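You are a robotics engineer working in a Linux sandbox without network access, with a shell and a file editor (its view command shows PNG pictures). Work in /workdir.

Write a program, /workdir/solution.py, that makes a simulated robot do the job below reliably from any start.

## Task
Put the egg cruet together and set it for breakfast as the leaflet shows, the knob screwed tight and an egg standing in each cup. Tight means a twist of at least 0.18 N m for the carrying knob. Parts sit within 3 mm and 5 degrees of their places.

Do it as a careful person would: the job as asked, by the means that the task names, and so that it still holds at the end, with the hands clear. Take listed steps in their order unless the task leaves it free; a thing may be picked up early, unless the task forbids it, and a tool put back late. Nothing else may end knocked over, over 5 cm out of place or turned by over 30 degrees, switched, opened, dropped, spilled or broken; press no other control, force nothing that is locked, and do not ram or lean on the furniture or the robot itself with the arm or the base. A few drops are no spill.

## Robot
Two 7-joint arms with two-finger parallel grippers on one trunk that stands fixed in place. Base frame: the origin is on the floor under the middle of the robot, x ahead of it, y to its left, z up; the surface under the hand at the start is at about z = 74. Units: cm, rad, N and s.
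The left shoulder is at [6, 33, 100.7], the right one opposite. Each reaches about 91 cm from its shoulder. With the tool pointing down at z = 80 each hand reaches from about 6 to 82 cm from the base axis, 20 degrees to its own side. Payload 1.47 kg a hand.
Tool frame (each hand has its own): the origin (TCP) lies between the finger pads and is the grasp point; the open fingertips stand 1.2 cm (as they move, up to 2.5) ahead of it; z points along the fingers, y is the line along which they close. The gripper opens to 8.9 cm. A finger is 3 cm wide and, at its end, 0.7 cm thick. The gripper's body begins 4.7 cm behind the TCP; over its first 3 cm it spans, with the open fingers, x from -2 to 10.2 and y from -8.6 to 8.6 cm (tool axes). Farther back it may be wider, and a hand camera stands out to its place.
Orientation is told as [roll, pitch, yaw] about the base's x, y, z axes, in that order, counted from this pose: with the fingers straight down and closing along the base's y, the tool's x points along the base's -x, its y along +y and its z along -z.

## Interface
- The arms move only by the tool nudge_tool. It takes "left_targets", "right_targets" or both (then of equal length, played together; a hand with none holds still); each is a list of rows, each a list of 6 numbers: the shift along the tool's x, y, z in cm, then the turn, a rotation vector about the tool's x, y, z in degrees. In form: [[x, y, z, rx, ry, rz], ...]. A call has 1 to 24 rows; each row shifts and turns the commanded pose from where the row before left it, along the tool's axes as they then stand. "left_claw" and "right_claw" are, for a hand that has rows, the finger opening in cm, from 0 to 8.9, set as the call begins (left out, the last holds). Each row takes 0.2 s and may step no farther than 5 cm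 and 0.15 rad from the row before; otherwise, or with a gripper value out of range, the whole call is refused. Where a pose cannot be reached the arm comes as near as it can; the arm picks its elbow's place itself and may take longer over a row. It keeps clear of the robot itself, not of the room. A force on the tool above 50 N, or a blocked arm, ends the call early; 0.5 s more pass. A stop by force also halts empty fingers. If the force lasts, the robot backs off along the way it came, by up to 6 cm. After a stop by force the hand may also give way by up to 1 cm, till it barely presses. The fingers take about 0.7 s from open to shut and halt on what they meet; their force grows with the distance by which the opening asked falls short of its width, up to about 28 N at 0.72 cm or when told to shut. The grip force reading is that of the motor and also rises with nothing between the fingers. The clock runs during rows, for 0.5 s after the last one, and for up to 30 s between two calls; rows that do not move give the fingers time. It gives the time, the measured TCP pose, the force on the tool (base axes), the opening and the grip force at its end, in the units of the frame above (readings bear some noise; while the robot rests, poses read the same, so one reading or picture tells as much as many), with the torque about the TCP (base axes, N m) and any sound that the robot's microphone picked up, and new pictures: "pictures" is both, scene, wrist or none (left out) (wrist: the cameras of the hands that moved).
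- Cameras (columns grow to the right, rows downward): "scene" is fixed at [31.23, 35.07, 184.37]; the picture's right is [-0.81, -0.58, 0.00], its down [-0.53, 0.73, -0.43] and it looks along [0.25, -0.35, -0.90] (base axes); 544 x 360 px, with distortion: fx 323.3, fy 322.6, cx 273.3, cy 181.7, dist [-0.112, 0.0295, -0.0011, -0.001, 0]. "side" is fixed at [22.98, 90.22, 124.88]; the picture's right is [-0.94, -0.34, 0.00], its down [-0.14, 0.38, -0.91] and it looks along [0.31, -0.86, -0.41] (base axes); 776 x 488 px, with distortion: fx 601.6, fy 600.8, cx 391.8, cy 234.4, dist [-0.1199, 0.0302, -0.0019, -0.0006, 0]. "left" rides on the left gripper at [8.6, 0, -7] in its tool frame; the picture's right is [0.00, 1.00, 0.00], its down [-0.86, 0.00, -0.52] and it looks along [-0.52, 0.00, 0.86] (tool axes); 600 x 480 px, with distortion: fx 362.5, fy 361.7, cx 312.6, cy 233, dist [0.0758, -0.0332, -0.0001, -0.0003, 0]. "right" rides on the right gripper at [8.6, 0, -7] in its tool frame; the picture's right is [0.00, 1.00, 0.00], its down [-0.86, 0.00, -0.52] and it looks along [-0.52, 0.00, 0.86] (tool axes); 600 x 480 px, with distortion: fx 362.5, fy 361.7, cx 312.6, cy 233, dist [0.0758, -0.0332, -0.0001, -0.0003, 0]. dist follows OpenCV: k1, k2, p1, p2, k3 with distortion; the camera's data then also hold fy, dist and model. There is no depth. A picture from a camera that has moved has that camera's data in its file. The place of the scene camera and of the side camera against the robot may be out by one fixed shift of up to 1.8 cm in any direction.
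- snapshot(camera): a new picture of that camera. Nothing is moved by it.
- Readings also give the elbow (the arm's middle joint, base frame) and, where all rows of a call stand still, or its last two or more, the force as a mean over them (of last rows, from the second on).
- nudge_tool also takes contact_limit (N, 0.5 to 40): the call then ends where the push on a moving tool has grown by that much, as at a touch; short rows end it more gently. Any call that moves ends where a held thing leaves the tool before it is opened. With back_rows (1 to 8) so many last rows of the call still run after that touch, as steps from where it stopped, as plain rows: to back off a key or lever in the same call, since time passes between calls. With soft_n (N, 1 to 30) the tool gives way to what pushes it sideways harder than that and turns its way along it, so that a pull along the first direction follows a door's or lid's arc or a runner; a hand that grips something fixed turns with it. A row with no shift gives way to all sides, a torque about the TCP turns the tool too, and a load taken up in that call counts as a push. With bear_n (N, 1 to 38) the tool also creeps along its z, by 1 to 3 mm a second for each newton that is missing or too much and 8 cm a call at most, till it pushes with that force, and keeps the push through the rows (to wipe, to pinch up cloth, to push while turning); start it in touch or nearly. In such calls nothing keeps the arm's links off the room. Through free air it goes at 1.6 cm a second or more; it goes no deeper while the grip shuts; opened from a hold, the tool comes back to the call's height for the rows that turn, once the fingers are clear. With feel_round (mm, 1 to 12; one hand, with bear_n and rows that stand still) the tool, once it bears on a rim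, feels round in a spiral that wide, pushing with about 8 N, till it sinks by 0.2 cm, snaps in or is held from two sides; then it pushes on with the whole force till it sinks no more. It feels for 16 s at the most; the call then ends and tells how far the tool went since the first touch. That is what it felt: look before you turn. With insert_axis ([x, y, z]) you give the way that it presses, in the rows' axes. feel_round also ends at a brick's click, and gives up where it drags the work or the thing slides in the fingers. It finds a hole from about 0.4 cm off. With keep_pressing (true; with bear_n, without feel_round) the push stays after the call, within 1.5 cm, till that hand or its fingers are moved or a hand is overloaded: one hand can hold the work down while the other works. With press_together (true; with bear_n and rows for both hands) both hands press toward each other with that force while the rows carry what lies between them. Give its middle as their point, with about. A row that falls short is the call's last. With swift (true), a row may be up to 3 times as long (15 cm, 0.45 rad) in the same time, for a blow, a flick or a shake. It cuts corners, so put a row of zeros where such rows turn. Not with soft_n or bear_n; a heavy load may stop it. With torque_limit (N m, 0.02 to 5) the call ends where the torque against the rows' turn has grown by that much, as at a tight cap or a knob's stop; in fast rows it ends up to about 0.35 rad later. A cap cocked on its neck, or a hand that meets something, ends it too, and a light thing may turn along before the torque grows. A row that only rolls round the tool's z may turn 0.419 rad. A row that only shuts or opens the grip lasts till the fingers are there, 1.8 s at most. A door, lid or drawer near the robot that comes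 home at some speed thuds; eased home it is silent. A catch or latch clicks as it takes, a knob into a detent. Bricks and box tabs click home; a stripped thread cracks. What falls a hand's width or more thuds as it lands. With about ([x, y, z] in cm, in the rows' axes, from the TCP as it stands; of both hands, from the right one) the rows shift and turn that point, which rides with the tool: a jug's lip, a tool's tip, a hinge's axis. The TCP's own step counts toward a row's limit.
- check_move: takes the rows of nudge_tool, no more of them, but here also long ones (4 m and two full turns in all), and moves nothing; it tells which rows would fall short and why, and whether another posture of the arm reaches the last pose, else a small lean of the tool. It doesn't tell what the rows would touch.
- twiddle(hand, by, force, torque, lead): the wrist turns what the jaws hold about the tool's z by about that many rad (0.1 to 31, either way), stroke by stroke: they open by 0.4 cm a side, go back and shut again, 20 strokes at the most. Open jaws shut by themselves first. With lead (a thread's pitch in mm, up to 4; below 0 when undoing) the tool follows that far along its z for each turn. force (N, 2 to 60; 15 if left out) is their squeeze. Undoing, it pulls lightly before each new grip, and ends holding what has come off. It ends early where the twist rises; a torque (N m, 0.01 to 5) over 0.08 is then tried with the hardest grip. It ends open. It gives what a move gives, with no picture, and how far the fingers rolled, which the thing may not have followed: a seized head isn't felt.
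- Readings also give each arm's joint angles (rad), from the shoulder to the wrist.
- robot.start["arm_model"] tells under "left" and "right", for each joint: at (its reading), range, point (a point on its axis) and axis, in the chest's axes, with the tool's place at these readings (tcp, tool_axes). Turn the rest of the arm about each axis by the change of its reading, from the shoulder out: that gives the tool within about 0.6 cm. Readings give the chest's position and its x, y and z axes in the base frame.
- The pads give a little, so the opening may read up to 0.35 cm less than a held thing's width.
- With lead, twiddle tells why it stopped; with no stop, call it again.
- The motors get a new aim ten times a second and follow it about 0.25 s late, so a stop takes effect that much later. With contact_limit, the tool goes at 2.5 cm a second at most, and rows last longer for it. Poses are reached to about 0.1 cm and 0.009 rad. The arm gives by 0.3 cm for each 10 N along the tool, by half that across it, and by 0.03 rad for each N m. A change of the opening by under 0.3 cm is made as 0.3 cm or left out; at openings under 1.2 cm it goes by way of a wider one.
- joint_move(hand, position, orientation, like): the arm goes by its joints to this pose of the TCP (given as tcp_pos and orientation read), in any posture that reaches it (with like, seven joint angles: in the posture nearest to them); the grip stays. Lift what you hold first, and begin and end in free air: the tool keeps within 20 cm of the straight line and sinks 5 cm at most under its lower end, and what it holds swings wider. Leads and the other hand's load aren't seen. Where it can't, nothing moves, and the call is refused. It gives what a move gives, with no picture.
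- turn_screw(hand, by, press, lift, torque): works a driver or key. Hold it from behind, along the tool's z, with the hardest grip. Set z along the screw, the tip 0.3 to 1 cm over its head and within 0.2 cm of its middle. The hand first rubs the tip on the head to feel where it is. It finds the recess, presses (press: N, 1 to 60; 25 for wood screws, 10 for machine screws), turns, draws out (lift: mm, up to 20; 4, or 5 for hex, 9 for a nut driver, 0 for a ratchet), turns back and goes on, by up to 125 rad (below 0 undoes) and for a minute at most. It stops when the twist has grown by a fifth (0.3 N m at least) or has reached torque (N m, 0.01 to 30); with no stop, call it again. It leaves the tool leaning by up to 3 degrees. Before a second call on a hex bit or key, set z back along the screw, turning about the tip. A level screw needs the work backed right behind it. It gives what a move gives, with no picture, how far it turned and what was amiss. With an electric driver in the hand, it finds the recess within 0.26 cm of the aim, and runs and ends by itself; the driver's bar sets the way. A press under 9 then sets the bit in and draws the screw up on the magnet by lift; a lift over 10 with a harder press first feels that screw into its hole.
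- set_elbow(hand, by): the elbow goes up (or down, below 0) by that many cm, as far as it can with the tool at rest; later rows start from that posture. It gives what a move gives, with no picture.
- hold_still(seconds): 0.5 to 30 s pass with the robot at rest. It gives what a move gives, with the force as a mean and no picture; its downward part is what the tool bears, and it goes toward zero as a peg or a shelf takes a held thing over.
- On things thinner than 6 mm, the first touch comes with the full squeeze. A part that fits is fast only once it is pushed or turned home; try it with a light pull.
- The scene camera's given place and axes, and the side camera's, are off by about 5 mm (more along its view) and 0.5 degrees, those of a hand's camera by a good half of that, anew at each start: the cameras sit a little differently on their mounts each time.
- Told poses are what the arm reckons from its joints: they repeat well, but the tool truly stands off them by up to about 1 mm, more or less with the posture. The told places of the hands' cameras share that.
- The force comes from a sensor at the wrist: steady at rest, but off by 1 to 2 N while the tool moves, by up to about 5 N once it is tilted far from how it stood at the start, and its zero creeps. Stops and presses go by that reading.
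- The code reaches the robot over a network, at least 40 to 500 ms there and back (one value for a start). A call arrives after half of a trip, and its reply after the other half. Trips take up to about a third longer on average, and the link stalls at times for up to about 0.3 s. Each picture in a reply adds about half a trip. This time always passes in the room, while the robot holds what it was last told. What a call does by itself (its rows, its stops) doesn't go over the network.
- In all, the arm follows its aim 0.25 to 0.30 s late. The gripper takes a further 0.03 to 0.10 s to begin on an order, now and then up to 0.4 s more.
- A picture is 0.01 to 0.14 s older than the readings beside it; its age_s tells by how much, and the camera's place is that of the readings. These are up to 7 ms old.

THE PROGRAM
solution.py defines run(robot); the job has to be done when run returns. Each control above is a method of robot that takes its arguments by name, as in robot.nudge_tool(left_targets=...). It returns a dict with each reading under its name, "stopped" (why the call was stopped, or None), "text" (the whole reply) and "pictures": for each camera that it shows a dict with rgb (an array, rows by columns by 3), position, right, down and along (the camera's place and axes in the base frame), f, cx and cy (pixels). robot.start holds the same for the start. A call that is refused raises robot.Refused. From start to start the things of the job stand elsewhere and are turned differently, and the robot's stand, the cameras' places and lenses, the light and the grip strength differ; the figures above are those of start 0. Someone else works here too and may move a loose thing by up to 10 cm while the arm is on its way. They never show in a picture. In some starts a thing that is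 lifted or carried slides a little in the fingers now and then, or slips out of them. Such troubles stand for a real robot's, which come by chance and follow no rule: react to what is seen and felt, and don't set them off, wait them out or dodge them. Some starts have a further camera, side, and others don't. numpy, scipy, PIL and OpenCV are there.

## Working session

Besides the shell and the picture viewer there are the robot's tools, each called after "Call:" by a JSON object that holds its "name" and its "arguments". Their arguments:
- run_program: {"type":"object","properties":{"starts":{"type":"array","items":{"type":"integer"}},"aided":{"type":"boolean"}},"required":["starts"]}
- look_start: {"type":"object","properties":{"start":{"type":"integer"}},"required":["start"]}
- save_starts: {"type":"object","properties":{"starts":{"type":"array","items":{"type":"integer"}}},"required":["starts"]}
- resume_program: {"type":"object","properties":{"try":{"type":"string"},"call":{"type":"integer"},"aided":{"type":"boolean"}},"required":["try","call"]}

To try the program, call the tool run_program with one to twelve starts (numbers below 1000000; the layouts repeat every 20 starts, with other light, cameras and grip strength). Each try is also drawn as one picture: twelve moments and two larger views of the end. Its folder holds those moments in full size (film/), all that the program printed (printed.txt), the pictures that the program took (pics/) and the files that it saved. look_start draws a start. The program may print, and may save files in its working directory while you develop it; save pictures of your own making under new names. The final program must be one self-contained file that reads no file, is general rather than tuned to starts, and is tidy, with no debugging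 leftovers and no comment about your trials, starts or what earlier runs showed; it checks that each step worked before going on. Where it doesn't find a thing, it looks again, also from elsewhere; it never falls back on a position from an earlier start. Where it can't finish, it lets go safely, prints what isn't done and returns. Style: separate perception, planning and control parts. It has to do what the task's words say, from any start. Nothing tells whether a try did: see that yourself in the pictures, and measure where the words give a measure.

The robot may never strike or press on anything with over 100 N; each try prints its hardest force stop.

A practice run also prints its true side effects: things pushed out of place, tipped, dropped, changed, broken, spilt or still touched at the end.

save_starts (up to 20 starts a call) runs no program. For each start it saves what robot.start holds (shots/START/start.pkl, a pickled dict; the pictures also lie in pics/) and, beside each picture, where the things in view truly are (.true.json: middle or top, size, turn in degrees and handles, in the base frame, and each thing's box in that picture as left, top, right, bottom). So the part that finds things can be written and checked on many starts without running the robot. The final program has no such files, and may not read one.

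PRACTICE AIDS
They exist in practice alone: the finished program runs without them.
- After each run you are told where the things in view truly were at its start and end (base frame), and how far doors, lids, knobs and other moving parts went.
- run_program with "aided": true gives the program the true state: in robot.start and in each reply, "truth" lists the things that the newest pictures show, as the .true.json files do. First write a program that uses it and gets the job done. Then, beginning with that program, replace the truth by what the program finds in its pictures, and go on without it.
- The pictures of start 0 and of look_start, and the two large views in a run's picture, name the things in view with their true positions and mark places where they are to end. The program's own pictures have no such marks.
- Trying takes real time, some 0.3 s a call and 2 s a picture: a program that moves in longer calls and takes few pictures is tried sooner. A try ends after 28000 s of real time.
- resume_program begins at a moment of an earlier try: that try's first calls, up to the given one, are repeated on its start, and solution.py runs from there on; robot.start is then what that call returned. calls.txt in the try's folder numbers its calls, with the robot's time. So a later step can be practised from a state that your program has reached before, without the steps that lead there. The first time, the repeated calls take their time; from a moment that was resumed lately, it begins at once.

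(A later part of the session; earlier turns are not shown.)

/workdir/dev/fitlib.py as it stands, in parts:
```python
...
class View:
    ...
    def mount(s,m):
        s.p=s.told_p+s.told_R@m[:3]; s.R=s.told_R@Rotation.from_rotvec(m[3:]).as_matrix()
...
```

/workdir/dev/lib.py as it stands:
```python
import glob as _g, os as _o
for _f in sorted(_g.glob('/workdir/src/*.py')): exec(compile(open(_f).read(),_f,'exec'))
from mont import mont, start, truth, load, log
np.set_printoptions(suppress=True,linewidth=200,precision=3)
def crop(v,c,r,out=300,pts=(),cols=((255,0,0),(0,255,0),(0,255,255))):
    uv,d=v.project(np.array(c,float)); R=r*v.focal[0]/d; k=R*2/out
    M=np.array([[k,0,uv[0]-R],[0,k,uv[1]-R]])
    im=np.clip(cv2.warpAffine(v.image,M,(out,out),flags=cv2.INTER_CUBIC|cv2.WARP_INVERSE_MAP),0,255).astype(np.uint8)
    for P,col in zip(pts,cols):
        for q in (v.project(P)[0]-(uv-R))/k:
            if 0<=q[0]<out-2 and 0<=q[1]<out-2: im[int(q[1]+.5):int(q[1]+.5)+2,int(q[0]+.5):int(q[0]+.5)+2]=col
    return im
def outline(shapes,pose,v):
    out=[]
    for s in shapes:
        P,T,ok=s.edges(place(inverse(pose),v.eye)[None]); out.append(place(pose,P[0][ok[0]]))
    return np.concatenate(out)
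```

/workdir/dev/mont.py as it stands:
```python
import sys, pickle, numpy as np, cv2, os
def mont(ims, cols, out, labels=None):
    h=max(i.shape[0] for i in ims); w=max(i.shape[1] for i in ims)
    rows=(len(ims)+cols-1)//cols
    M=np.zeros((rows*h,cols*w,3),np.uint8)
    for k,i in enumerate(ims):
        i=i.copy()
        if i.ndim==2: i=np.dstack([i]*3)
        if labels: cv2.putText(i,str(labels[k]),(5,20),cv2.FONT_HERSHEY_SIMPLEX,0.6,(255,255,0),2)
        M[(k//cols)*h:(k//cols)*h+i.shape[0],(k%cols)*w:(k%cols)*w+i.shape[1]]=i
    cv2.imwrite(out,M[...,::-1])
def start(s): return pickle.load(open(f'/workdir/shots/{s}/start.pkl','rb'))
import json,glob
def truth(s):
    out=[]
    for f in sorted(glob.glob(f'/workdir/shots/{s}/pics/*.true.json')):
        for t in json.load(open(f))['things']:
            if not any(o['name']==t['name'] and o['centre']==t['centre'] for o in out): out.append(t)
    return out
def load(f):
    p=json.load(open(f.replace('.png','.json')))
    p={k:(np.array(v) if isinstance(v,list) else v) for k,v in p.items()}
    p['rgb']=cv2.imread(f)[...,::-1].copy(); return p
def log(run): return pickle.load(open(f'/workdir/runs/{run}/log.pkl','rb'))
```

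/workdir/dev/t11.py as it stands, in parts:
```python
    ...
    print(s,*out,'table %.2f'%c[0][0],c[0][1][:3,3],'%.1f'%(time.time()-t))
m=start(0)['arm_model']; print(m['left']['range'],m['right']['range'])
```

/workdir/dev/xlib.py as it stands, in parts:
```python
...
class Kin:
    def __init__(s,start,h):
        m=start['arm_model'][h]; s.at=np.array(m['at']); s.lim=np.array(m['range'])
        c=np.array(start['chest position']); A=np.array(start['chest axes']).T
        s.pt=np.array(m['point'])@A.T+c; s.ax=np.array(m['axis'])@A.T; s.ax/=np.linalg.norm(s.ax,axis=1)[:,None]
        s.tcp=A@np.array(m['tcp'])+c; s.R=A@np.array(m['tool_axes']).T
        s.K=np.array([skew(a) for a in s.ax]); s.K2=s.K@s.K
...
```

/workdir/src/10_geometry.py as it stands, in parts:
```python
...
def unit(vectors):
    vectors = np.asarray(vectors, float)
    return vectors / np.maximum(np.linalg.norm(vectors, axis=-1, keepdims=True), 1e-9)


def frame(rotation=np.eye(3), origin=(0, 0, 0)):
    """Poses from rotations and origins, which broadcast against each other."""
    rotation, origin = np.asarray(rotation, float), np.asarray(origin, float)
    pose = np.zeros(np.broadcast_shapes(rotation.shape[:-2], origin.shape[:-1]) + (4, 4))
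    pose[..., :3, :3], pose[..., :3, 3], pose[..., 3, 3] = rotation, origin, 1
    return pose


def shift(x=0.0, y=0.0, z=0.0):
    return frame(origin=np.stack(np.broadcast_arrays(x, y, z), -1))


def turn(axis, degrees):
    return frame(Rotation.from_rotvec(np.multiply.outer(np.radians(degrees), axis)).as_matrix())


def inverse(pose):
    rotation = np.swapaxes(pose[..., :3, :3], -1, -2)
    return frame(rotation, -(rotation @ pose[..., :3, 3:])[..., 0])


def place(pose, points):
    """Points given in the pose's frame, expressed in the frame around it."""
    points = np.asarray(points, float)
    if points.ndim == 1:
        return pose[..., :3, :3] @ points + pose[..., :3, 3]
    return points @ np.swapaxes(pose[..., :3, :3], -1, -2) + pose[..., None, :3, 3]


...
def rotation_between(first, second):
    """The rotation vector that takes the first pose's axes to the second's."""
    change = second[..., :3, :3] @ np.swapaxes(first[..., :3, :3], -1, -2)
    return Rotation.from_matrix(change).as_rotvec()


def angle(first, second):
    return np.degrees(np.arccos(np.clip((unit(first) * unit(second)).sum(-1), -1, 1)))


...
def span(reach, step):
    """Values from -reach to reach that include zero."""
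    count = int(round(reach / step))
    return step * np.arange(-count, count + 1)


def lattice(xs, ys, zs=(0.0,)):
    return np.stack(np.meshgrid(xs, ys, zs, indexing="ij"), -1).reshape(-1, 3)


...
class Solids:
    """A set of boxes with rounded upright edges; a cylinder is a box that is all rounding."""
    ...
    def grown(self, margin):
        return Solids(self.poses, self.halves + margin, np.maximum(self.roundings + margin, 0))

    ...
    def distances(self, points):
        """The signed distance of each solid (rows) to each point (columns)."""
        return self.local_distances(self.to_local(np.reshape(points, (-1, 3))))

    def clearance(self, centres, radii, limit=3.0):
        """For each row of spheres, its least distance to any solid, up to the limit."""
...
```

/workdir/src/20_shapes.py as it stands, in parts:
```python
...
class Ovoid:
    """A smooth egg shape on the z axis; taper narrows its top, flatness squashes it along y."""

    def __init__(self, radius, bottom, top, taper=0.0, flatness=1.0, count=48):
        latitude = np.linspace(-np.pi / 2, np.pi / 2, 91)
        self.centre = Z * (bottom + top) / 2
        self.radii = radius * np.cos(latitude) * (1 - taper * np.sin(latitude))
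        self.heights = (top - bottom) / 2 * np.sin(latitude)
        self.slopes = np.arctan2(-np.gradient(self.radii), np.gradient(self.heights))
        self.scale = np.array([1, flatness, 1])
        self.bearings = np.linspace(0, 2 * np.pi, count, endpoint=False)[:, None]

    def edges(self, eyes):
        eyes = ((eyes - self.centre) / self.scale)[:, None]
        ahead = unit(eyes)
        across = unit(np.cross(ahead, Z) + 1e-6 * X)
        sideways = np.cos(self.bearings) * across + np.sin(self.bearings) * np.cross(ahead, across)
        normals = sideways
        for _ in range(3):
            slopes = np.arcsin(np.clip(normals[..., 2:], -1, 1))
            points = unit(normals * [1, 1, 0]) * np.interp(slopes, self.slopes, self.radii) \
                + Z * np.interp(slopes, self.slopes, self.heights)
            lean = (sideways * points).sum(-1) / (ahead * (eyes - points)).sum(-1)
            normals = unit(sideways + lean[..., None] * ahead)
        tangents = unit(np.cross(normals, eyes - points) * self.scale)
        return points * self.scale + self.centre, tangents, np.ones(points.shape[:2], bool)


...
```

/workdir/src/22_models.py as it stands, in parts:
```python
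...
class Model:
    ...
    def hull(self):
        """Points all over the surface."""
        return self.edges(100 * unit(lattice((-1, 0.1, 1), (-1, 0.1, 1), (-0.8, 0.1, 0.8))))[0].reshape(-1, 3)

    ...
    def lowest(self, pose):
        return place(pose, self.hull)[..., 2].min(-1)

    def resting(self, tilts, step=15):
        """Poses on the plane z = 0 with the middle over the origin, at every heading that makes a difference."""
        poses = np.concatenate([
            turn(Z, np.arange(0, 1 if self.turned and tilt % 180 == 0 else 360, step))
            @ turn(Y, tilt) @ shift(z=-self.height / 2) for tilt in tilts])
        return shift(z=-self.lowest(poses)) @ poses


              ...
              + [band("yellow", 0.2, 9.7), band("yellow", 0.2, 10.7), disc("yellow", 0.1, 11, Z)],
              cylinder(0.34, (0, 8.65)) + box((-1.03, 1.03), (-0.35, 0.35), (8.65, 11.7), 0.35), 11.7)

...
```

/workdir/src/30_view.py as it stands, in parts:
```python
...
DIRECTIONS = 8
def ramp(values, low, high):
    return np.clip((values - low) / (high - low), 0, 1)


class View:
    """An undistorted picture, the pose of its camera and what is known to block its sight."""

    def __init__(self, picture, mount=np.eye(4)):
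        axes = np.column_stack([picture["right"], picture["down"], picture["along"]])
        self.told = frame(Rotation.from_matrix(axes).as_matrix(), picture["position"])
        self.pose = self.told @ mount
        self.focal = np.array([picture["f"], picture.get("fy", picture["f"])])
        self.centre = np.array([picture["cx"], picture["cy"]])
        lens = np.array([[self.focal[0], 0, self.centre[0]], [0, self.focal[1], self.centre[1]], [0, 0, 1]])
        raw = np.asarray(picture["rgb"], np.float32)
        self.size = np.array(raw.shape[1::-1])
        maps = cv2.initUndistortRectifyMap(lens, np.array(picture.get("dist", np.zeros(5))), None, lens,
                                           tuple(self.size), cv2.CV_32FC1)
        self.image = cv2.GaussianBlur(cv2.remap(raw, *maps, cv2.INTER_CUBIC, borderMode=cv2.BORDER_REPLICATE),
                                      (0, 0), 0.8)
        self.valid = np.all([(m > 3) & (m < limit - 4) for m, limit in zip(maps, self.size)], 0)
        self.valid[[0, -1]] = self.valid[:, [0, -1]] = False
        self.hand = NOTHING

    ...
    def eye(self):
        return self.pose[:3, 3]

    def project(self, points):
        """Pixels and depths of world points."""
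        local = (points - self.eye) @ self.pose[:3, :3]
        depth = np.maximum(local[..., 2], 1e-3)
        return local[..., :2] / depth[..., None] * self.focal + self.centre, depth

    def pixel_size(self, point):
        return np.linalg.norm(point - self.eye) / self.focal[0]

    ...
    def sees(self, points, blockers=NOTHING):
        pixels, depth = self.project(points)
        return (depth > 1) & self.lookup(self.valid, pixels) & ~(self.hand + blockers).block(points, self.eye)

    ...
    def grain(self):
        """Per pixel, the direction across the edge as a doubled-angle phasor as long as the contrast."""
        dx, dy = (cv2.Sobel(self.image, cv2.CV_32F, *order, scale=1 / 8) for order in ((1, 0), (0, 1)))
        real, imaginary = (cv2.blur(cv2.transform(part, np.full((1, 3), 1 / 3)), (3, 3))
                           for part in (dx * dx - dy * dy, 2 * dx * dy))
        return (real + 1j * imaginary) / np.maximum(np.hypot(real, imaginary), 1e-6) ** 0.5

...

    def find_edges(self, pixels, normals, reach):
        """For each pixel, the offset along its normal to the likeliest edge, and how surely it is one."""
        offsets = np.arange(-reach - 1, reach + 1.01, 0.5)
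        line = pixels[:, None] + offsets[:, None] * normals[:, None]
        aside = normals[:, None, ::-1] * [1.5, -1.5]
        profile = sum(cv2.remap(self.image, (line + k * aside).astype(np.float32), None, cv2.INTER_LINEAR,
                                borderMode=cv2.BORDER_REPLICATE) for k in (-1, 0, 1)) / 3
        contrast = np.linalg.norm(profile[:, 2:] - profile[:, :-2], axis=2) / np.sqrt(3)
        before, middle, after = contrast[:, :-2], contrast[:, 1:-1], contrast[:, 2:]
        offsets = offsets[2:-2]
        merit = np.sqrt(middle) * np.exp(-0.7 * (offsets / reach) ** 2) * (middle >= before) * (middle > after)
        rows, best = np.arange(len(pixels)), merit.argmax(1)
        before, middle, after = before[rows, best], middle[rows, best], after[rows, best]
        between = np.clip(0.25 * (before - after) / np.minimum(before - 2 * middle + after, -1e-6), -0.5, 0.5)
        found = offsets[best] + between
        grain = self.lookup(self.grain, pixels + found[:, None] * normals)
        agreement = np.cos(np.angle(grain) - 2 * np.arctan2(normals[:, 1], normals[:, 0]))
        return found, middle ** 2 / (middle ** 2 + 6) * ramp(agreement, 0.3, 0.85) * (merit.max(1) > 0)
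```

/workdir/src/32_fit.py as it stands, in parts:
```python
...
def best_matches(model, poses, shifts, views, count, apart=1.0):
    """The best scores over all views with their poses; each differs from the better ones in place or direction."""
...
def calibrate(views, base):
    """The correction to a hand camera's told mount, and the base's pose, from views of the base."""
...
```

```bash
cd /workdir/src; free -g | head -2; nproc
python - <<'E'
s=open('20_shapes.py').read()
s=s.replace("flatness squashes it along y","flatness squashes it along x").replace("np.array([1, flatness, 1])","np.array([flatness, 1, 1])")
open('20_shapes.py','w').write(s)
s=open('22_models.py').read()
s=s.replace("box((-1.03, 1.03), (-0.35, 0.35), (8.65, 11.7), 0.35), 11.7)","box((-0.35, 0.35), (-1.03, 1.03), (8.65, 11.7), 0.35), 11.7, (88,))")
open('22_models.py','w').write(s)
E
cat > 24_hand.py <<'E'
CAMERA = frame(np.column_stack([Y, unit([-0.8551, 0, -0.5185]), unit([-0.5185, 0, 0.8551])]), (8.6, 0, -7))
FULL_OPENING = 8.9
WRIST_BEHIND, WRIST_ASIDE, ARM_LENGTH = 24.65, 7.6, 64.9


def fingertip(width):
    """How far the fingertips stand ahead of the tool's origin; they swing on links."""
    return np.sqrt(5.5 ** 2 - (np.asarray(width) / 2 - 0.9) ** 2) - 3.0


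# Spheres (x, y, z, radius) round the hand. A finger's are counted from the middle of its pad's tip.
FINGER_SPHERES = np.array([(x, 0.35, z, 0.37) for x in span(1.2, 0.6) for z in (-0.36, -0.85)]
                          + [(x, 0.65, z, 0.67) for x in span(0.9, 0.9) for z in (-1.6, -2.5, -3.4, -4.3)]
                          + [(0, y, z, 1.5) for y, z in ((0.8, -5.3), (1.9, -6.1), (3.0, -6.9), (4.0, -7.7))])
PALM_SPHERES = np.array([(0, y, -7.1, 2.6) for y in span(3.1, 1.55)]
                        + [(0, -2, -10, 3.7), (0, 2, -10, 3.7), (0, -0.8, -13.5, 4.4), (0, 0.8, -13.5, 4.4),
                           (0, 0, -17, 5), (0, 0, -21, 5), (0, -5.4, -16.7, 1.8), (-4.4, 0, -9.4, 2.2),
                           (-4.4, 0, -11.2, 2.2), (9.3, 0, -8.5, 2.6), (7, 0, -10.3, 1.3), (5, 0, -11.6, 1.3)])
HAND_RADII = np.concatenate([FINGER_SPHERES[:, 3], FINGER_SPHERES[:, 3], PALM_SPHERES[:, 3]])
# Spheres (link, x, outward, z, radius) round the arm, from its shoulder, with all joints at zero.
ARM_SPHERES = np.array([(1, 0, 0, 12, 5), (2, 0, 0, 20, 5), (2, 4, 0, 28, 5.5), (3, 5.25, 6.3, 29.3, 4.7),
                        (3, 1, 6.3, 37, 4.7), (3, -2.5, 1, 42, 4.7), (4, -2.5, 0, 49, 4.5), (4, -2.5, 6, 56, 3.8),
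                        (4, -2.5, 6, 63.55, 4.2), (5, -2.5, 0, 63.55, 4.5), (5, -10.1, 0, 62, 4.8)])


def hand_centres(widths):
    """The centres of the hand's spheres in the tool's frame, for one opening or many."""
    widths = np.asarray(widths, float)
    finger = FINGER_SPHERES[:, :3] + (np.multiply.outer(widths / 2, Y) + np.multiply.outer(fingertip(widths), Z))[..., None, :]
    palm = np.broadcast_to(PALM_SPHERES[:, :3], widths.shape + (len(PALM_SPHERES), 3))
    return np.concatenate([finger, finger * [1, -1, 1], palm], -2)


def finger_solids(width):
    """The fingers as they stand in their own camera's sight."""
    tip, pad = fingertip(width), width / 2
    finger = box((-1.7, 1.7), (pad - 0.1, pad + 1.45), (tip - 5, tip + 0.15)) \
        + box((-1.6, 1.6), (pad - 0.4, pad + 5.5), (tip - 9, tip - 3.8))
    return finger + finger.at(turn(Z, 180))


E
cat > 40_kinematics.py <<'E'
# ======================================================================================
# Planning
# ======================================================================================

FINGERS_DOWN = turn(Y, 180)


def tool_pose(position, heading, tilt):
    """A pose with the hand's camera toward the heading; a tilt above zero raises the camera's side."""
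    return frame(origin=position) @ turn(Z, np.add(heading, 180)) @ turn(Y, tilt) @ FINGERS_DOWN


def wrapped(angles):
    return (angles + np.pi) % (2 * np.pi) - np.pi


class Kinematics:
    """Where an arm's links stand for given joint angles, and joint angles for given tool poses."""

    def __init__(self, start, hand):
        model = start["arm_model"][hand]
        chest = frame(np.transpose(start["chest axes"]), start["chest position"])
        self.side = 1 if hand == "left" else -1
        self.limits = np.array(model["range"]) + [0.08, -0.08]
        self.limits[3] = 0.55, 2.85
        self.set_axes(place(chest, model["point"]), unit(model["axis"]) @ chest[:3, :3].T)
        to_zero = self.links(-np.array([model["at"]]))[0]
        self.set_axes(np.einsum("jab,jb->ja", to_zero[:, :3, :3], self.points) + to_zero[:, :3, 3],
                      np.einsum("jab,jb->ja", to_zero[:, :3, :3], self.axes))
        tool_axes = Rotation.from_matrix(np.transpose(model["tool_axes"])).as_matrix()
        self.tool_at_zero = to_zero[6] @ chest @ frame(tool_axes, model["tcp"])
        self.shoulder = np.array([*self.points[0, :2], self.points[1, 2]])
        self.sphere_links = ARM_SPHERES[:, 0].astype(int)
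        self.sphere_centres = self.shoulder + ARM_SPHERES[:, 1:4] * [1, self.side, 1]

    def set_axes(self, points, axes):
        self.points, self.axes = points, axes
        twists = np.zeros((7, 4, 4))
        twists[:, :3, :3], twists[:, :3, 3] = np.cross(np.eye(3), axes[:, None]), np.cross(points, axes)
        self.twists, self.twists_squared = twists, twists @ twists

    def links(self, joints):
        turns = np.eye(4) + np.sin(joints)[..., None, None] * self.twists \
            + (1 - np.cos(joints))[..., None, None] * self.twists_squared
        for k in range(1, 7):
            turns[:, k] = turns[:, k - 1] @ turns[:, k]
        return turns

    def tool(self, joints):
        return self.links(joints)[:, 6] @ self.tool_at_zero

    def spheres(self, links):
        links = links[:, self.sphere_links]
        return (links[..., :3, :3] @ self.sphere_centres[..., None])[..., 0] + links[..., :3, 3]

    def stretch(self, tools):
        """The share of the arm's length that these tool poses take at the least."""
        axis = tools[..., :3, 2]
        way = tools[..., :3, 3] - WRIST_BEHIND * axis - self.shoulder
        along = (way * axis).sum(-1)
        return np.hypot(along, np.linalg.norm(way - along[..., None] * axis, axis=-1) - WRIST_ASIDE) / ARM_LENGTH

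    def first_guess(self, tools):
        way = tools[:, :3, 3] - WRIST_BEHIND * tools[:, :3, 2] - self.shoulder
        bearing = np.arctan2(way[:, 1], way[:, 0])
        joints = np.tile([0, 0.3, 0, 1.6, 0, 1.0, 0], (len(tools), 1))
        joints[:, 0] = bearing * self.axes[0, 2]
        axes = np.swapaxes(self.tool(joints)[:, :3, :3], 1, 2) @ tools[:, :3, :3]
        roll = np.arctan2(axes[:, 1, 0] - axes[:, 0, 1], axes[:, 0, 0] + axes[:, 1, 1])
        joints[:, 6] = roll * (self.axes[6] @ self.tool_at_zero[:3, 2])
        return joints

    def solve(self, tools, seeds=None, wall=None):
        """Joint angles for the tool poses and which of them are reached.

        From seeds the joints move as little as they can, as they do in a nudge. Otherwise the arm
        takes an easy posture that keeps off the wall, which stands at that y.
        """
        joints = self.first_guess(tools) if seeds is None else np.array(np.broadcast_to(seeds, (len(tools), 7)))
        ease = np.array([0, 0, 1e-3, 0, 1e-4, 0, 0]) * (seeds is None)
        for _ in range(24 if seeds is None else 10):
            links = self.links(joints)
            axes = (links[..., :3, :3] @ self.axes[..., None])[..., 0]
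            points = (links[..., :3, :3] @ self.points[..., None])[..., 0] + links[..., :3, 3]
            now = links[:, 6] @ self.tool_at_zero
            error = np.hstack([(tools - now)[:, :3, 3] / 25, np.cross(now[:, :3, :3], tools[:, :3, :3], axis=1).sum(2) / 2])
            jacobian = np.concatenate([np.cross(axes, now[:, None, :3, 3] - points) / 25, axes], 2)
            normal = jacobian @ np.swapaxes(jacobian, 1, 2) + np.diag(ease + 5e-4)
            pull = (jacobian @ error[..., None])[..., 0] - ease * joints
            if wall is not None:
                centres = self.spheres(links)
                short = np.maximum(wall + 4 + ARM_SPHERES[:, 4] - centres[..., 1], 0)
                levers = np.cross(axes[:, :, None], centres[:, None] - points[:, :, None])[..., 1] \
                    * (np.arange(7)[:, None] <= self.sphere_links) * (short[:, None] > 0)
                normal += 5e-5 * levers @ np.swapaxes(levers, 1, 2)
                pull += 5e-5 * (levers @ short[..., None])[..., 0]
            step = np.linalg.solve(normal, pull[..., None])[..., 0]
            joints += step * np.minimum(1, 0.45 / (np.abs(step).max(1, keepdims=True) + 1e-9))
            joints[:, :6] = np.clip(joints[:, :6], *self.limits[:6].T)
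        if seeds is None:
            joints[:, 6] = wrapped(joints[:, 6])
            return self.solve(tools, joints)
        facing = (now[:, :3, :3] * tools[:, :3, :3]).sum((1, 2)) > 2.9
        return joints, (np.abs(error).max(1) < 0.002) & facing & (np.abs(joints[:, 6]) < self.limits[6, 1] - 0.1)

    def awkwardness(self, joints):
        """A cost for postures near full stretch, near the wrist's dead point or far twisted."""
        return 2 * ramp(-joints[:, 3], -1.0, -0.55) + ramp(-np.abs(joints[:, 5]), -0.35, 0) \
            + 0.3 * np.abs(joints[:, 4]) + 0.1 * np.abs(joints[:, 6]) + ramp(np.abs(joints[:, 6]), 2.4, 2.9) \
            + ramp(joints[:, 3], 2.5, 2.85)


E
cd /workdir/dev; cat > t12.py <<'E'
from lib import *
import time
st=start(10)
for h in('left','right'):
    K=Kinematics(st,h); q=np.array([st[h+'_joint angles']]); print(K.shoulder,K.tool(q)[0,:3,3],st[h+'_tcp_pos'],K.axes.round(2).tolist(),(K.points-K.shoulder).round(1).tolist(),K.tool_at_zero[:3,3]-K.shoulder)
    for j4 in(0,.2,.4,.6,.8,1): 
        l=K.links(np.array([[0,0,0,j4,0,0,0.]])); print(j4,np.linalg.norm(K.spheres(l)[0,9]-K.shoulder).round(2),end='; ')
    print()
    rng=np.random.default_rng(0); N=600
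    P=np.c_[rng.uniform(35,80,N),K.side*rng.uniform(-15,42,N),rng.uniform(77,95,N)]
    T=tool_pose(P,rng.uniform(-180,180,N),rng.uniform(-45,60,N))
    for wall in(None,-47.5):
        t=time.time(); q,ok=K.solve(T,wall=wall); t=time.time()-t; s=K.stretch(T)
        c=K.spheres(K.links(q))[...,1]-ARM_SPHERES[:,4]
        print(wall,'t %.2f'%t,'ok',ok.mean(),'reachable',(s<.98).mean(),'ok|reach',ok[s<.98].mean(),'ok|.9',ok[s<.9].mean(),'j7',(np.abs(q[:,6])>2.87).mean(),'wall hits',(c.min(1)[ok]<-46).mean(),'max stretch',s[ok].max())
    bad=~ok&(s<.9)&(np.abs(q[:,6])<2.87); print(np.c_[P,T[:,:3,2],s,q][bad][:6].round(2))
E
python t12.py
```

```text
               total        used        free      shared  buff/cache   available
Mem:               3           0           3           0           0           3
2
[  5.977  33.022 100.69 ] [ 42.166  19.073 107.973] [42.2, 19.07, 108.0] [[0.0, 0.0, -1.0], [-0.0, 1.0, 0.0], [-0.0, 0.0, -1.0], [-0.0, 1.0, -0.0], [-0.0, -0.0, -1.0], [-0.0, 1.0, -0.0], [-0.0, 0.0, -1.0]] [[0.0, 0.0, 0.0], [-0.0, 0.0, 0.0], [-0.0, -0.0, 29.3], [5.3, 0.0, 29.3], [-2.5, -0.0, 63.5], [-2.5, -0.0, 63.5], [-10.1, -0.0, 73.3]] [-10.096  -0.011  88.232]
0 63.6; 0.2 64.56; 0.4 64.88; 0.6 64.56; 0.8 63.6; 1 62.0; 
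None t 0.06 ok 0.6616666666666666 reachable 0.7433333333333333 ok|reach 0.8654708520179372 ok|.9 0.868421052631579 j7 0.125 wall hits 0.0 max stretch 0.9923930862097781
-47.5 t 0.12 ok 0.6616666666666666 reachable 0.7433333333333333 ok|reach 0.8654708520179372 ok|.9 0.868421052631579 j7 0.125 wall hits 0.0 max stretch 0.9923930862097781
[[35.74 22.44 82.7   0.71 -0.34 -0.61  0.17 -2.97 -1.91 -2.06  2.85 -0.23  3.03 -1.62]
 [41.76 35.68 77.24  0.46  0.09 -0.88  0.28  0.05  0.07  0.    2.85  0.28 -0.41 -0.05]
 [35.72 14.86 88.93  0.39 -0.15 -0.91  0.3   0.55 -0.58  0.01  2.85 -0.24  0.34  0.41]
 [38.54 28.17 80.73  0.2   0.16 -0.97  0.33  0.16 -0.22  0.02  2.85 -0.54  0.38 -1.81]
 [37.83 41.55 93.01  0.54  0.02 -0.84  0.26 -0.31 -0.96 -0.    2.85  0.31  0.5  -0.51]
 [49.5  20.69 89.39  0.78 -0.15 -0.61  0.33  0.41  0.02 -0.    2.85  0.28 -0.68 -0.08]]
[  6.003 -32.978 100.69 ] [ 36.516 -14.115 107.935] [36.54, -14.11, 108.0] [[0.0, 0.0, 1.0], [-0.0, 1.0, 0.0], [0.0, -0.0, 1.0], [-0.0, 1.0, -0.0], [-0.0, 0.0, 1.0], [-0.0, 1.0, -0.0], [0.0, 0.0, 1.0]] [[0.0, 0.0, 0.0], [-0.0, 0.0, 0.0], [-0.0, 0.0, 29.3], [5.3, -0.0, 29.3], [-2.5, 0.0, 63.5], [-2.5, 0.0, 63.5], [-10.1, -0.0, 73.2]] [-10.102  -0.011  88.224]
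0 63.6; 0.2 64.56; 0.4 64.88; 0.6 64.56; 0.8 63.6; 1 62.0; 
None t 0.06 ok 0.6633333333333333 reachable 0.73 ok|reach 0.8835616438356164 ok|.9 0.8834688346883469 j7 0.12833333333333333 wall hits 0.10050251256281408 max stretch 0.9965286997016668
-47.5 t 0.12 ok 0.6566666666666666 reachable 0.73 ok|reach 0.8767123287671232 ok|.9 0.8780487804878049 j7 0.13333333333333333 wall hits 0.07106598984771574 max stretch 0.9965286997016668
[[ 35.74 -22.44  82.7    0.71  -0.34  -0.61   0.24   0.68  -0.29   0.1    2.85  -1.52   0.81   2.54]
 [ 41.76 -35.68  77.24   0.46   0.09  -0.88   0.29   1.62  -0.22  -1.8    2.85   0.06  -0.36  -0.48]
 [ 38.54 -28.17  80.73   0.2    0.16  -0.97   0.31   0.09  -0.25   0.08   2.85   0.53   0.29   2.15]
 [ 37.83 -41.55  93.01   0.54   0.02  -0.84   0.26  -0.56  -0.9    0.29   2.85   0.78   0.6   -0.92]
 [ 35.01 -30.68  84.71   0.29  -0.17  -0.94   0.25   0.07  -0.76   0.16   2.85  -0.22   0.54   0.89]
 [ 36.81 -37.53  77.21   0.21  -0.23  -0.95   0.28  -0.47  -0.13   0.26   2.85  -1.03   0.18  -1.5 ]]
```

```bash
cd /workdir/src
cat > 34_scene.py <<'E'
@dataclass(eq=False)
class Part:
    """A loose thing, with views that show it where it is now."""
    model: Model
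    pose: np.ndarray
    views: list = field(default_factory=list)
    done: bool = False

    @property
    def centre(self):
        return self.model.centre(self.pose)


STOCK = {BAR: 1, SPOON: 4, EGG: 4, CUP: 4, COLUMN: 1, KNOB: 1, PEPPER: 1, SALT: 1}
SURE, LIKELY = 0.5, 0.3


class Scene:
    """What is known of the table and of everything on it."""

    def __init__(self, views, scene_view):
        near = lattice(span(16, 0.3), span(20, 0.3))
        nominal = shift(61, 4, 74)
        fits = [fit(BASE, pose, [view], spread=LEVEL) for view in views for _, pose in
                best_matches(BASE, nominal @ shift(z=BASE_THICKNESS) @ turn(Z, span(8, 4)), near, [view], 1)]
        best = max(fits, key=lambda f: f.quality)
        self.base = best.pose if best.quality > SURE else None
        self.table = best_matches(TABLE, nominal[None], lattice(span(18, 0.5), span(22, 0.5)), [scene_view], 1)[0][1]
        self.trays, self.egg_tray = [], None
        self.furniture = NOTHING
        self.parts = []

    @property
    def level(self):
        return self.table[2, 3]

    @property
    def wall(self):
        """The y of the wall at the table's right edge."""
        return place(self.table, -60 * Y)[1]

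    def flats(self):
        """The tops that things rest on."""
        tops = sum((TRAY.solids.at(tray) for tray in self.trays), TABLE.solids.at(self.table))
        return tops if self.base is None else tops + BASE_SLAB.at(self.base)

    def obstacles(self, *without):
        solids = self.furniture + WALLS.at(self.table)
        if self.base is not None:
            solids += POST.at(self.base)
        if self.egg_tray is not None:
            solids += TRAY_FITTINGS.at(self.egg_tray)
        return sum((part.model.solids.at(part.pose) for part in self.parts if part not in without), solids)

    def ground(self, points):
        """The height of the flat top under each point."""
        flats = self.flats()
        over = flats.distances(points * [1, 1, 0] + (self.level + 0.4) * Z) < 0
        return np.where(over, flats.poses[:, 2, 3:] + flats.halves[:, 2:], self.level).max(0)

    def find_fixture(self, model, poses, shifts, views, spread=LEVEL):
        fits = [fit(model, pose, views, spread=spread) for _, pose in best_matches(model, poses, shifts, views, 3)]
        return max(fits, key=lambda f: f.quality, default=Fit(poses[0]))

    def find_table(self, views):
        found = self.find_fixture(TABLE, self.table[None], lattice(span(3, 0.5), span(4, 0.2)), views,
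                                  (0.5, 1, 0.02, 1e-3, 1e-3, 1e-3))
        dbg('table', self.table[:3, 3], found.pose[:3, 3], found.outline, found.paint)  #DBG
        if found.outline > LIKELY:
            self.table = found.pose

    def find_fixtures(self, views):
        """The trays beside the base, and the leaflet and the tea box behind it."""
        x, y = self.base[:2, 3]
        for side in (1, -1):
            tray = self.find_fixture(TRAY, shift(x + 2, y + 28 * side, self.level) @ turn(Z, span(10, 2)),
                                     lattice(span(7, 0.4), span(7, 0.4)), views)
            dbg('tray', (inverse(self.base) @ tray.pose)[:2, 3], np.degrees(np.arcsin(tray.pose[1, 0])), tray.outline, tray.paint)  #DBG
            if tray.quality > LIKELY:
                self.trays.append(tray.pose)
                self.egg_tray = tray.pose if side < 0 else None
        leaflet = self.find_fixture(LEAFLET, shift(x + 19, y, self.level + 0.1) @ turn(Z, span(10, 1.5)) @ LEAFLET_LEAN,
                                    lattice(span(6, 0.3), span(10, 0.4)), views)
        tea_box = self.find_fixture(TEA_BOX, shift(x + 29, y + 40, self.level) @ turn(Z, span(45, 5)),
                                    lattice(span(7, 0.5), span(14, 0.5)), views)
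        dbg('leaflet', (inverse(self.base) @ leaflet.pose)[:2, 3], np.degrees(np.arcsin(-leaflet.pose[0, 1])), leaflet.outline, leaflet.paint)  #DBG
        dbg('teabox', (inverse(self.base) @ tea_box.pose)[:2, 3], np.degrees(np.arcsin(tea_box.pose[1, 0])), tea_box.outline, tea_box.paint)  #DBG
        self.furniture = LEAFLET.solids.at(leaflet.pose) + TEA_BOX.solids.at(tea_box.pose).grown(0.5)
        self.leaflet, self.tea_box = leaflet.pose, tea_box.pose  #DBG

    def nearest_views(self, views, point, count=3):
        """The views that have the point best in sight, the best one last."""
        seeing = [view for view in views if view.sees(point + lattice(span(2, 2), span(2, 2))).any()]
        return sorted(seeing, key=lambda view: view.pixel_size(point) * (2 - view.sees(point[None])[0]))[:count][::-1]

    def settle(self, model, pose, views, blockers, reaches=(6, 4, 3, 2)):
        """Fit a part; a thing with a flat foot that is nearly upright on a top stands squarely on it."""
        found = fit(model, pose, views, blockers, reaches=reaches)
        if model is BAR and found.pose[2, 2] < -0.7:
            found.pose = found.pose @ shift(z=1) @ turn(Y, 180)
        ground = self.ground(model.centre(found.pose)[None])[0]
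        if model in (COLUMN, KNOB, CUP, SALT, PEPPER) and angle(found.pose[:3, 2], Z) < 7 \
                and abs(found.pose[2, 3] - ground) < 0.4:
            standing = shift(*model.centre(found.pose)[:2], ground)
            square = fit(model, standing, views, blockers, (1, 1, 0.05, 0.003, 0.003, 0.1), reaches=(4, 3, 2))
            if square.quality > found.quality - 0.06:
                return square
        return found

    def plausible(self, model, pose, blockers):
        """Whether a part at this pose is supported and not inside anything."""
        core = model.centre(pose) + 0.6 * (place(pose, model.hull[::23]) - model.centre(pose))
        height = model.lowest(pose) - self.level
        return -0.7 < height < 9 and (blockers.distances(core).min(0) < -0.1).mean() < 0.3

    def search(self, model, views, centre, reach, tilts=None):
        """Fits of a model within reach of the centre, the best first, with the views that show each."""
        poses = model.resting(tilts or model.rests, 7.5 if model in (BAR, SPOON) else 15)
        paints = np.unique(np.concatenate(model.spots)[:, 6]).astype(int)
        tile, blockers, candidates = lattice(span(3.6, 0.4), span(3.6, 0.4)), self.obstacles(), []
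        for corner in lattice(span(reach[0], 7.6), span(reach[1], 7.6)):
            shifts = (centre + corner + tile) * [1, 1, 0]
            shifts[:, 2] = self.ground(shifts)
            shifts = shifts[blockers.distances(shifts + Z).min(0) > -0.8] if model is not EGG else shifts
            near = self.nearest_views(views, shifts.mean(0) + 2 * Z) if len(shifts) else []
            if any(view.hints(shifts + 1.5 * Z, paints) for view in near):
                candidates += best_matches(model, poses, shifts, near, 3)
        candidates.sort(key=lambda c: -c[0])
        found = []
        for score, pose in candidates[:6 + 3 * STOCK[model]]:
            if score > 0.45 * candidates[0][0]:
                near = self.nearest_views(views, model.centre(pose), 4)
                result = self.settle(model, pose, near, blockers, (8, 6, 4, 3, 2))
                if result.quality > LIKELY and self.plausible(model, result.pose, blockers):
                    found.append((result, near))
        return sorted(found, key=lambda f: -f[0].quality)

    def missing(self, model):
        return STOCK[model] - sum(part.model is model for part in self.parts)

    def adopt(self, model, found, least):
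        for result, near in found:
            if self.missing(model) and result.quality > least and self.plausible(model, result.pose, self.obstacles()):
                self.parts.append(Part(model, result.pose, near))
                dbg('found', model.name, show(model, result.pose), 'q %.2f %.2f %.1f' % (result.outline, result.paint, result.sight), err(model, result.pose))  #DBG

    def find_racked_spoons(self, views):
        for x, y in RACK_HOLES if self.egg_tray is not None else ():
            pose = self.egg_tray @ shift(x, y, TRAY_HEIGHT)
            near = self.nearest_views(views, SPOON.centre(pose), 4)
            guesses = best_matches(SPOON, pose[None], lattice(span(0.8, 0.2), span(0.8, 0.2)), near, 1)
            self.adopt(SPOON, [(fit(SPOON, guess, near, self.obstacles(), (0.5, 0.5, 0.1, 0.03, 0.03, 0.2)), near)
                               for _, guess in guesses], LIKELY)

    def find_parts(self, views, centre=None, reach=(30, 55)):
        """Look for the parts that are missing: clear finds first, then doubtful ones, then leaning things."""
        centre = place(self.table, -3 * X) if centre is None else centre
        if self.missing(SPOON):
            self.find_racked_spoons(views)
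        found = {}
        for model in filter(self.missing, STOCK):
            found[model] = self.search(model, views, centre, reach)
            self.adopt(model, found[model], SURE)
        for model in filter(self.missing, STOCK):
            found[model] += self.search(model, views, centre, reach, (30, 60, 120))
            found[model].sort(key=lambda f: -f[0].quality)
        for model in sorted(filter(self.missing, STOCK), key=lambda m: -found[m][0][0].quality if found[m] else 0):
            self.adopt(model, found[model], LIKELY)


E
python - <<'E'
s=open('30_view.py').read()
s=s.replace('''    def find_edges(self''','''    def hints(self, points, paints):
        """Whether there are edges among the points, and the first of the paints that isn't plain."""
        columns, rows = np.rint(self.project(points)[0]).clip(0, self.size - 1).astype(int).T
        cues = self.cues[:, rows, columns] > 128
        return cues[:DIRECTIONS].any(1).sum() > 3 and cues[DIRECTIONS + paints].any()

    def find_edges(self''').replace("and the first of the paints that isn't plain.","in several directions, and one of the paints.")
s=s.replace("return (real + 1j * imaginary) / np.maximum(np.hypot(real, imaginary), 1e-6) ** 0.5","return ((real + 1j * imaginary) / np.maximum(np.hypot(real, imaginary), 1e-6) ** 0.5).astype(np.complex64)")
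s=s.replace("np.full((1, 3), 1 / 3)","np.full((1, 3), 1 / 3, np.float32)")
open('30_view.py','w').write(s)
E
cat > 42_routes.py <<'E'
@dataclass
class Load:
    """What a hand carries on its way: its opening, and spheres round the held part in the tool's frame."""
    width: float
    centres: np.ndarray = field(default_factory=lambda: np.zeros((0, 3)))

    def spheres(self, tools):
        centres = np.concatenate([hand_centres(self.width), self.centres])
        return place(tools, centres), np.concatenate([HAND_RADII, np.full(len(self.centres), 0.2)])


def arm_solids(body, joints):
    """The room that a resting arm takes."""
    links = body.links(joints[None])
    centres = np.concatenate([body.spheres(links)[0], place(body.tool(joints[None])[0], np.outer((-1, -8, -16), Z))])
    radii = np.concatenate([ARM_SPHERES[:, 4], (7, 11, 6)])
    return Solids(frame(origin=centres), np.outer(radii, (1, 1, 1)), radii)


def route_gaps(body, joints, load, solids):
    """For each posture, the clearance of the hand with its load and of the arm."""
    links = body.links(joints)
    return np.array([solids.clearance(*load.spheres(links[:, 6] @ body.tool_at_zero)),
                     solids.clearance(body.spheres(links), ARM_SPHERES[:, 4])])


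def between(start, end, step):
    count = max(1, int(np.ceil(np.abs(end - start).max() / step)))
    return np.linspace(start, end, count + 1)[1:]


def plan_route(body, start, goal, load, solids, level, wall):
    """The lowest string of postures from start to goal that keeps clear, or None."""
    ends = np.array([start, goal])
    needed = np.minimum(route_gaps(body, ends, load, solids).min(1) - 0.15, (1.5, 2.0))
    tools = body.tool(ends)
    inward = unit((body.shoulder - tools[:, :3, 3]) * [1, 1, 0])
    routes = [[goal]]
    for rise in (0.5, 4, 8, 13, 19):
        lifts = np.outer(tools[:, 2, 3].max() + rise - tools[:, 2, 3], Z)
        stops = []
        for k in (0, 1):
            options = frame(origin=lifts[k] + np.outer((0, 3, 6, 10), inward[k])) @ tools[k]
            joints, reached = body.solve(options, ends[k])
            stops.append([joints[reached.argmax()]] if reached.any() else [])
        routes += [stops[0] + [goal], stops[1] + [goal], stops[0] + stops[1] + [goal]]
    hubs = tool_pose([(x, body.side * y, level + 32) for x, y in ((42, 22), (42, 8), (50, 22))], 0, 0)
    for hub in body.solve(hubs, wall=wall)[0]:
        for spin in (start[6], goal[6]):
            routes.append(stops[0] + [np.append(hub[:6], spin)] + stops[1] + [goal])
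            routes.append([np.append(hub[:6], spin), goal])
    for route in routes:
        legs = list(zip([start] + route, route))
        if all((route_gaps(body, between(*leg, 0.025), load, solids).min(1) >= needed).all() for leg in legs):
            return np.concatenate([between(*leg, 1.2) for leg in legs])
    return None


E
cat > 50_control.py <<'E'
# ======================================================================================
# Control
# ======================================================================================


class Trouble(Exception):
    """A step went wrong; looking again and starting it afresh may help."""


class Arm:
    """One arm with its hand and camera. Poses are in the frame that its camera's data are told in."""

    def __init__(self, robot, hand):
        self.robot, self.hand = robot, hand
        self.body = Kinematics(robot.start, hand)
        self.mount, self.offset, self.bias = np.eye(4), np.zeros(3), np.zeros(3)
        self.part, self.held = None, None
        self.take(robot.start)

    def take(self, reply):
        readings = {key.removeprefix(self.hand + "_"): value for key, value in reply.items()}
        axes = Rotation.from_euler("xyz", readings["orientation"]).as_matrix()
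        self.pose = frame(axes, readings["tcp_pos"] + self.bias + self.offset) @ FINGERS_DOWN
        self.joints = np.array(readings["joint angles"])
        self.width = readings["gripper_width"]
        self.force, self.torque = np.array(readings["force"]), np.array(readings["ft_torque"])
        self.stopped = reply.get("stopped")
        return reply

    def call(self, control, **arguments):
        try:
            return self.take(getattr(self.robot, control)(**arguments))
        except self.robot.Refused as refusal:
            raise Trouble(f"{control} was refused: {refusal}") from refusal

    def nudge(self, rows, claw=None, **options):
        if claw is not None:
            options[self.hand + "_claw"] = float(np.clip(claw, 0, FULL_OPENING))
        return self.call("nudge_tool", **{self.hand + "_targets": np.asarray(rows, float).tolist()}, **options)

    def rows(self, start, target, pace):
        way, rotation = (target - start)[:3, 3], start[:3, :3].T @ rotation_between(start, target)
        count = int(max(1, np.ceil(np.linalg.norm(way) / pace), np.ceil(np.linalg.norm(rotation) / 0.1)))
        axes = start[:3, :3] @ Rotation.from_rotvec(np.outer(np.arange(count) / count, rotation)).as_matrix()
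        return np.hstack([way @ axes, np.tile(np.degrees(rotation), (count, 1))]) / count

    def glide(self, *legs, **options):
        """Move the tool straight along (target, cm per row) legs; tells whether it got there unstopped."""
        starts = [self.pose] + [target for target, _ in legs]
        rows = np.concatenate([self.rows(start, *leg) for start, leg in zip(starts, legs)])
        for first in range(0, len(rows), 24):
            self.nudge(rows[first:first + 24], **options)
            if self.stopped:
                return False
        return True

    def swing(self, joints, target=None):
        """Go by the joints to a posture; the target is the tool's exact pose there."""
        target = self.body.tool(joints[None])[0] if target is None else target
        orientation = Rotation.from_matrix((target @ FINGERS_DOWN)[:3, :3]).as_euler("xyz")
        self.call("joint_move", hand=self.hand, position=(target[:3, 3] - self.bias - self.offset).tolist(),
                  orientation=orientation.tolist(), like=joints.tolist())
        if self.stopped:
            raise Trouble(f"the {self.hand} arm was stopped: {self.stopped}")

    def set_opening(self, width):
        self.nudge(np.zeros((1, 6)), width)

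    def view_of(self, picture):
        view = View(picture, self.mount, self.offset)
        tool = view.told @ inverse(CAMERA)
        self.bias += (tool - self.pose)[:3, 3]
        self.pose = tool
        view.hand = finger_solids(self.width).at(tool)
        if self.part:
            view.load = self.part.model.solids.at(tool @ self.held)
        return view

    def look(self):
        return self.view_of(self.nudge(np.zeros((1, 6)), pictures="wrist")["pictures"][self.hand])

    @property
    def load(self):
        return Load(self.width, place(self.held, self.part.model.hull[::19])) if self.part else Load(self.width)


E
python - <<'E'
s=open('30_view.py').read()
s=s.replace("def __init__(self, picture, mount=np.eye(4)):","def __init__(self, picture, mount=np.eye(4), offset=np.zeros(3)):").replace('picture["position"])','picture["position"] + offset)')
s=s.replace("self.hand = NOTHING","self.hand = self.load = NOTHING").replace("(self.hand + blockers)","(self.hand + self.load + blockers)")
open('30_view.py','w').write(s)
E
cat > 60_job.py <<'E'
# ======================================================================================
# The job
# ======================================================================================


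class Job:
    def __init__(self, robot):
        self.robot = robot
        self.arms = self.left, self.right = Arm(robot, "left"), Arm(robot, "right")
        pictures = robot.start["pictures"]
        self.scene = Scene([arm.view_of(pictures[arm.hand]) for arm in self.arms], View(pictures["scene"]))

    # ---- getting about ----

    def other(self, arm):
        return self.right if arm is self.left else self.left

    def travel(self, arm, target, joints=None):
        """Go through free air to a pose."""
        scene, other = self.scene, self.other(arm)
        if joints is None:
            (joints,), (reached,) = arm.body.solve(target[None], wall=scene.wall)
            if not reached:
                raise Trouble("a pose is out of reach")
        solids = scene.flats() + scene.obstacles(arm.part) + arm_solids(other.body, other.joints)
        route = plan_route(arm.body, arm.joints, joints, arm.load, solids, scene.level, scene.wall)
        dbg('travel', arm.hand, target[:3, 3], joints, None if route is None else len(route))  #DBG
        if route is None:
            raise Trouble("there is no clear way")
        for posture in route[:-1]:
            arm.swing(posture)
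        arm.swing(joints, target)

    def park(self, arm):
        self.travel(arm, tool_pose((34, arm.body.side * 33 + 3, self.scene.level + 28), 0, 0))

    def tour(self, arm, poses):
        """Pictures from those of the poses that the arm can get to."""
        views = []
        for pose in poses:
            try:
                self.travel(arm, pose)
                views.append(arm.look())
            except Trouble as trouble:
                dbg('tour', trouble)  #DBG
                continue
        return views

    # ---- first look round ----

    def calibrate_camera(self, arm):
        scene, middle = self.scene, self.scene.base[:3, 3]
        way = middle - arm.body.shoulder
        bearing = np.degrees(np.arctan2(way[1], way[0]))
        aimed = tool_pose(middle, bearing, 22) @ shift(z=-20)
        poses = list(aimed @ turn(Z, (-135, -45, 45, 135)))
        poses += [tool_pose(middle, bearing + side, 40) @ shift(z=-19) for side in (-55, 55)]
        views = self.tour(arm, poses)
        arm.mount, base, used = calibrate(views, scene.base)
        dbg('calib', arm.hand, used, arm.mount[:3, 3], np.degrees(Rotation.from_matrix(arm.mount[:3, :3]).as_rotvec()), base[:3, 3], np.degrees(Rotation.from_matrix(base[:3, :3]).as_rotvec()))  #DBG
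        if used < 3:
            raise Trouble("the base can't be seen well enough")
        if arm is self.left:
            scene.base = base
            scene.table[2, 3] = base[2, 3] - BASE_THICKNESS
        else:
            arm.offset = (scene.base - base)[:3, 3]
        for view in views:
            view.pose = shift(*arm.offset) @ view.told @ arm.mount
        return [views[1], views[-1]]

    def survey(self, arm):
        """Pictures from above of the arm's half of the table."""
        x, y = self.scene.base[:2, 3]
        side = arm.body.side
        eyes = [(x + dx, y + side * dy, self.scene.level + 35) for dx, dy in ((9, 12), (9, 37), (-13, 38), (-13, 14))]
        axes = tool_pose((0, 0, 0), 0, 31) @ CAMERA
        return self.tour(arm, frame(axes[:3, :3], eyes) @ inverse(CAMERA))

    def look_round(self):
        self.park(self.right)
        views = []
        for arm in self.arms:
            views += self.calibrate_camera(arm) + self.survey(arm)
            self.scene.find_table(views)
            self.park(arm)
        dump('survey', views, self.scene)  #DBG
        self.scene.find_fixtures(views)
        self.scene.find_parts(views)


E
cat > /workdir/dev/hook.py <<'E'
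# ---- development hook (never in the final file) ----
import os, pickle, time, sys
np.set_printoptions(suppress=True, linewidth=200, precision=2)
_LOG = None; _TRUTH = []; _CLOCK = [0]; _N = [0]; _PICS = [0]
def dbg(*a):
    s = ' '.join('%.2f' % x if isinstance(x, (float, np.floating)) else str(x) for x in a)
    if _LOG: print('[%d %.0f %.0f]' % (_N[0], _CLOCK[0], time.process_time()), s, file=_LOG, flush=True)
    elif VERBOSE: print(s)
VERBOSE = True
def show(model, pose):
    return '%s t%.0f h%.0f' % (model.centre(pose).round(2), angle(pose[:3, 2], Z), np.degrees(np.arctan2(pose[1, 2], pose[0, 2])))
_NAMES = {'column': 'wooden column', 'cup': 'egg cup', 'egg': 'boiled egg', 'spoon': 'egg spoon'}
def err(model, pose):
    c = [t for t in _TRUTH if t['name'] == _NAMES.get(model.name, model.name)]
    if not c: return ''
    t = min(c, key=lambda t: np.linalg.norm(t['centre'] - model.centre(pose)))
    return 'ERR %s truth tilt %s' % ((model.centre(pose) - t['centre']).round(2), t['tilt'])
def dump(name, views, scene):
    if not _LOG: return
    out = [dict(pic=v._pic, pose=v.pose, told=v.told, hand=(v.hand.poses, v.hand.halves, v.hand.roundings)) for v in views]
    pickle.dump(dict(views=out, base=scene.base, table=scene.table), open(name + '.pkl', 'wb'))
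_view_init = View.__init__
def _vi(self, picture, *a, **k):
    _view_init(self, picture, *a, **k); self._pic = picture
View.__init__ = _vi
class Spy:
    def __init__(s, robot): s.r = robot; s.start = robot.start; s.Refused = robot.Refused
    def __getattr__(s, name):
        def f(**k):
            _N[0] += 1
            try: r = getattr(s.r, name)(**k)
            except s.Refused as e: dbg('REFUSED', name, e); raise
            _CLOCK[0] = r.get('clock', _CLOCK[0])
            if 'truth' in r and r['truth']: _TRUTH[:] = r['truth']
            extra = [l for l in r.get('text', '').split('\n') if l and not l.startswith(('clock', 'left_', 'right_', 'chest', 'truth'))]
            if extra or r.get('stopped'): dbg('   >>', name, r.get('stopped'), '|', ' | '.join(extra)[:420])
            return r
        return f
def hooked(main):
    def run(robot):
        global _LOG
        _LOG = open('log.txt', 'w')
        try:
            import re; from json import load as _l; from glob import glob as _g
            s = int(re.search(r'start(\d+)', os.getcwd()).group(1)) % 20
            _TRUTH[:] = [t for f in _g(f'/workdir/shots/{s}/pics/*.true.json') for t in _l(open(f))['things']]
        except Exception as e: dbg('no truth', e)
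        try: main(Spy(robot))
        except Exception:
            import traceback; dbg(traceback.format_exc()); print('CRASH', traceback.format_exc()[-300:])
        dbg('end')
    return run
E
cat > /workdir/dev/build.py <<'E'
import glob,sys
src=''.join(open(f).read() for f in sorted(glob.glob('/workdir/src/*.py')))
if sys.argv[1:]==['final']:
    src=''.join(l for l in src.splitlines(True) if not l.rstrip().endswith('#DBG'))
    open('/workdir/solution.py','w').write(src.rstrip()+'\n')
else:
    src+=open('/workdir/dev/hook.py').read()
    for f in sys.argv[1:]: src+=open(f).read()
    src+='\nrun = hooked(run)\n'
    open('/workdir/solution.py','w').write(src)
compile(open('/workdir/solution.py').read(),'solution.py','exec')
E
cd /workdir/dev; sed -i 's#^from mont import#exec(open("/workdir/dev/hook.py").read())\nfrom mont import#' lib.py
cat > x1.py <<'E'
def run(robot):
    Job(robot).look_round()
E
python build.py x1.py
```

```text
(no output)
```

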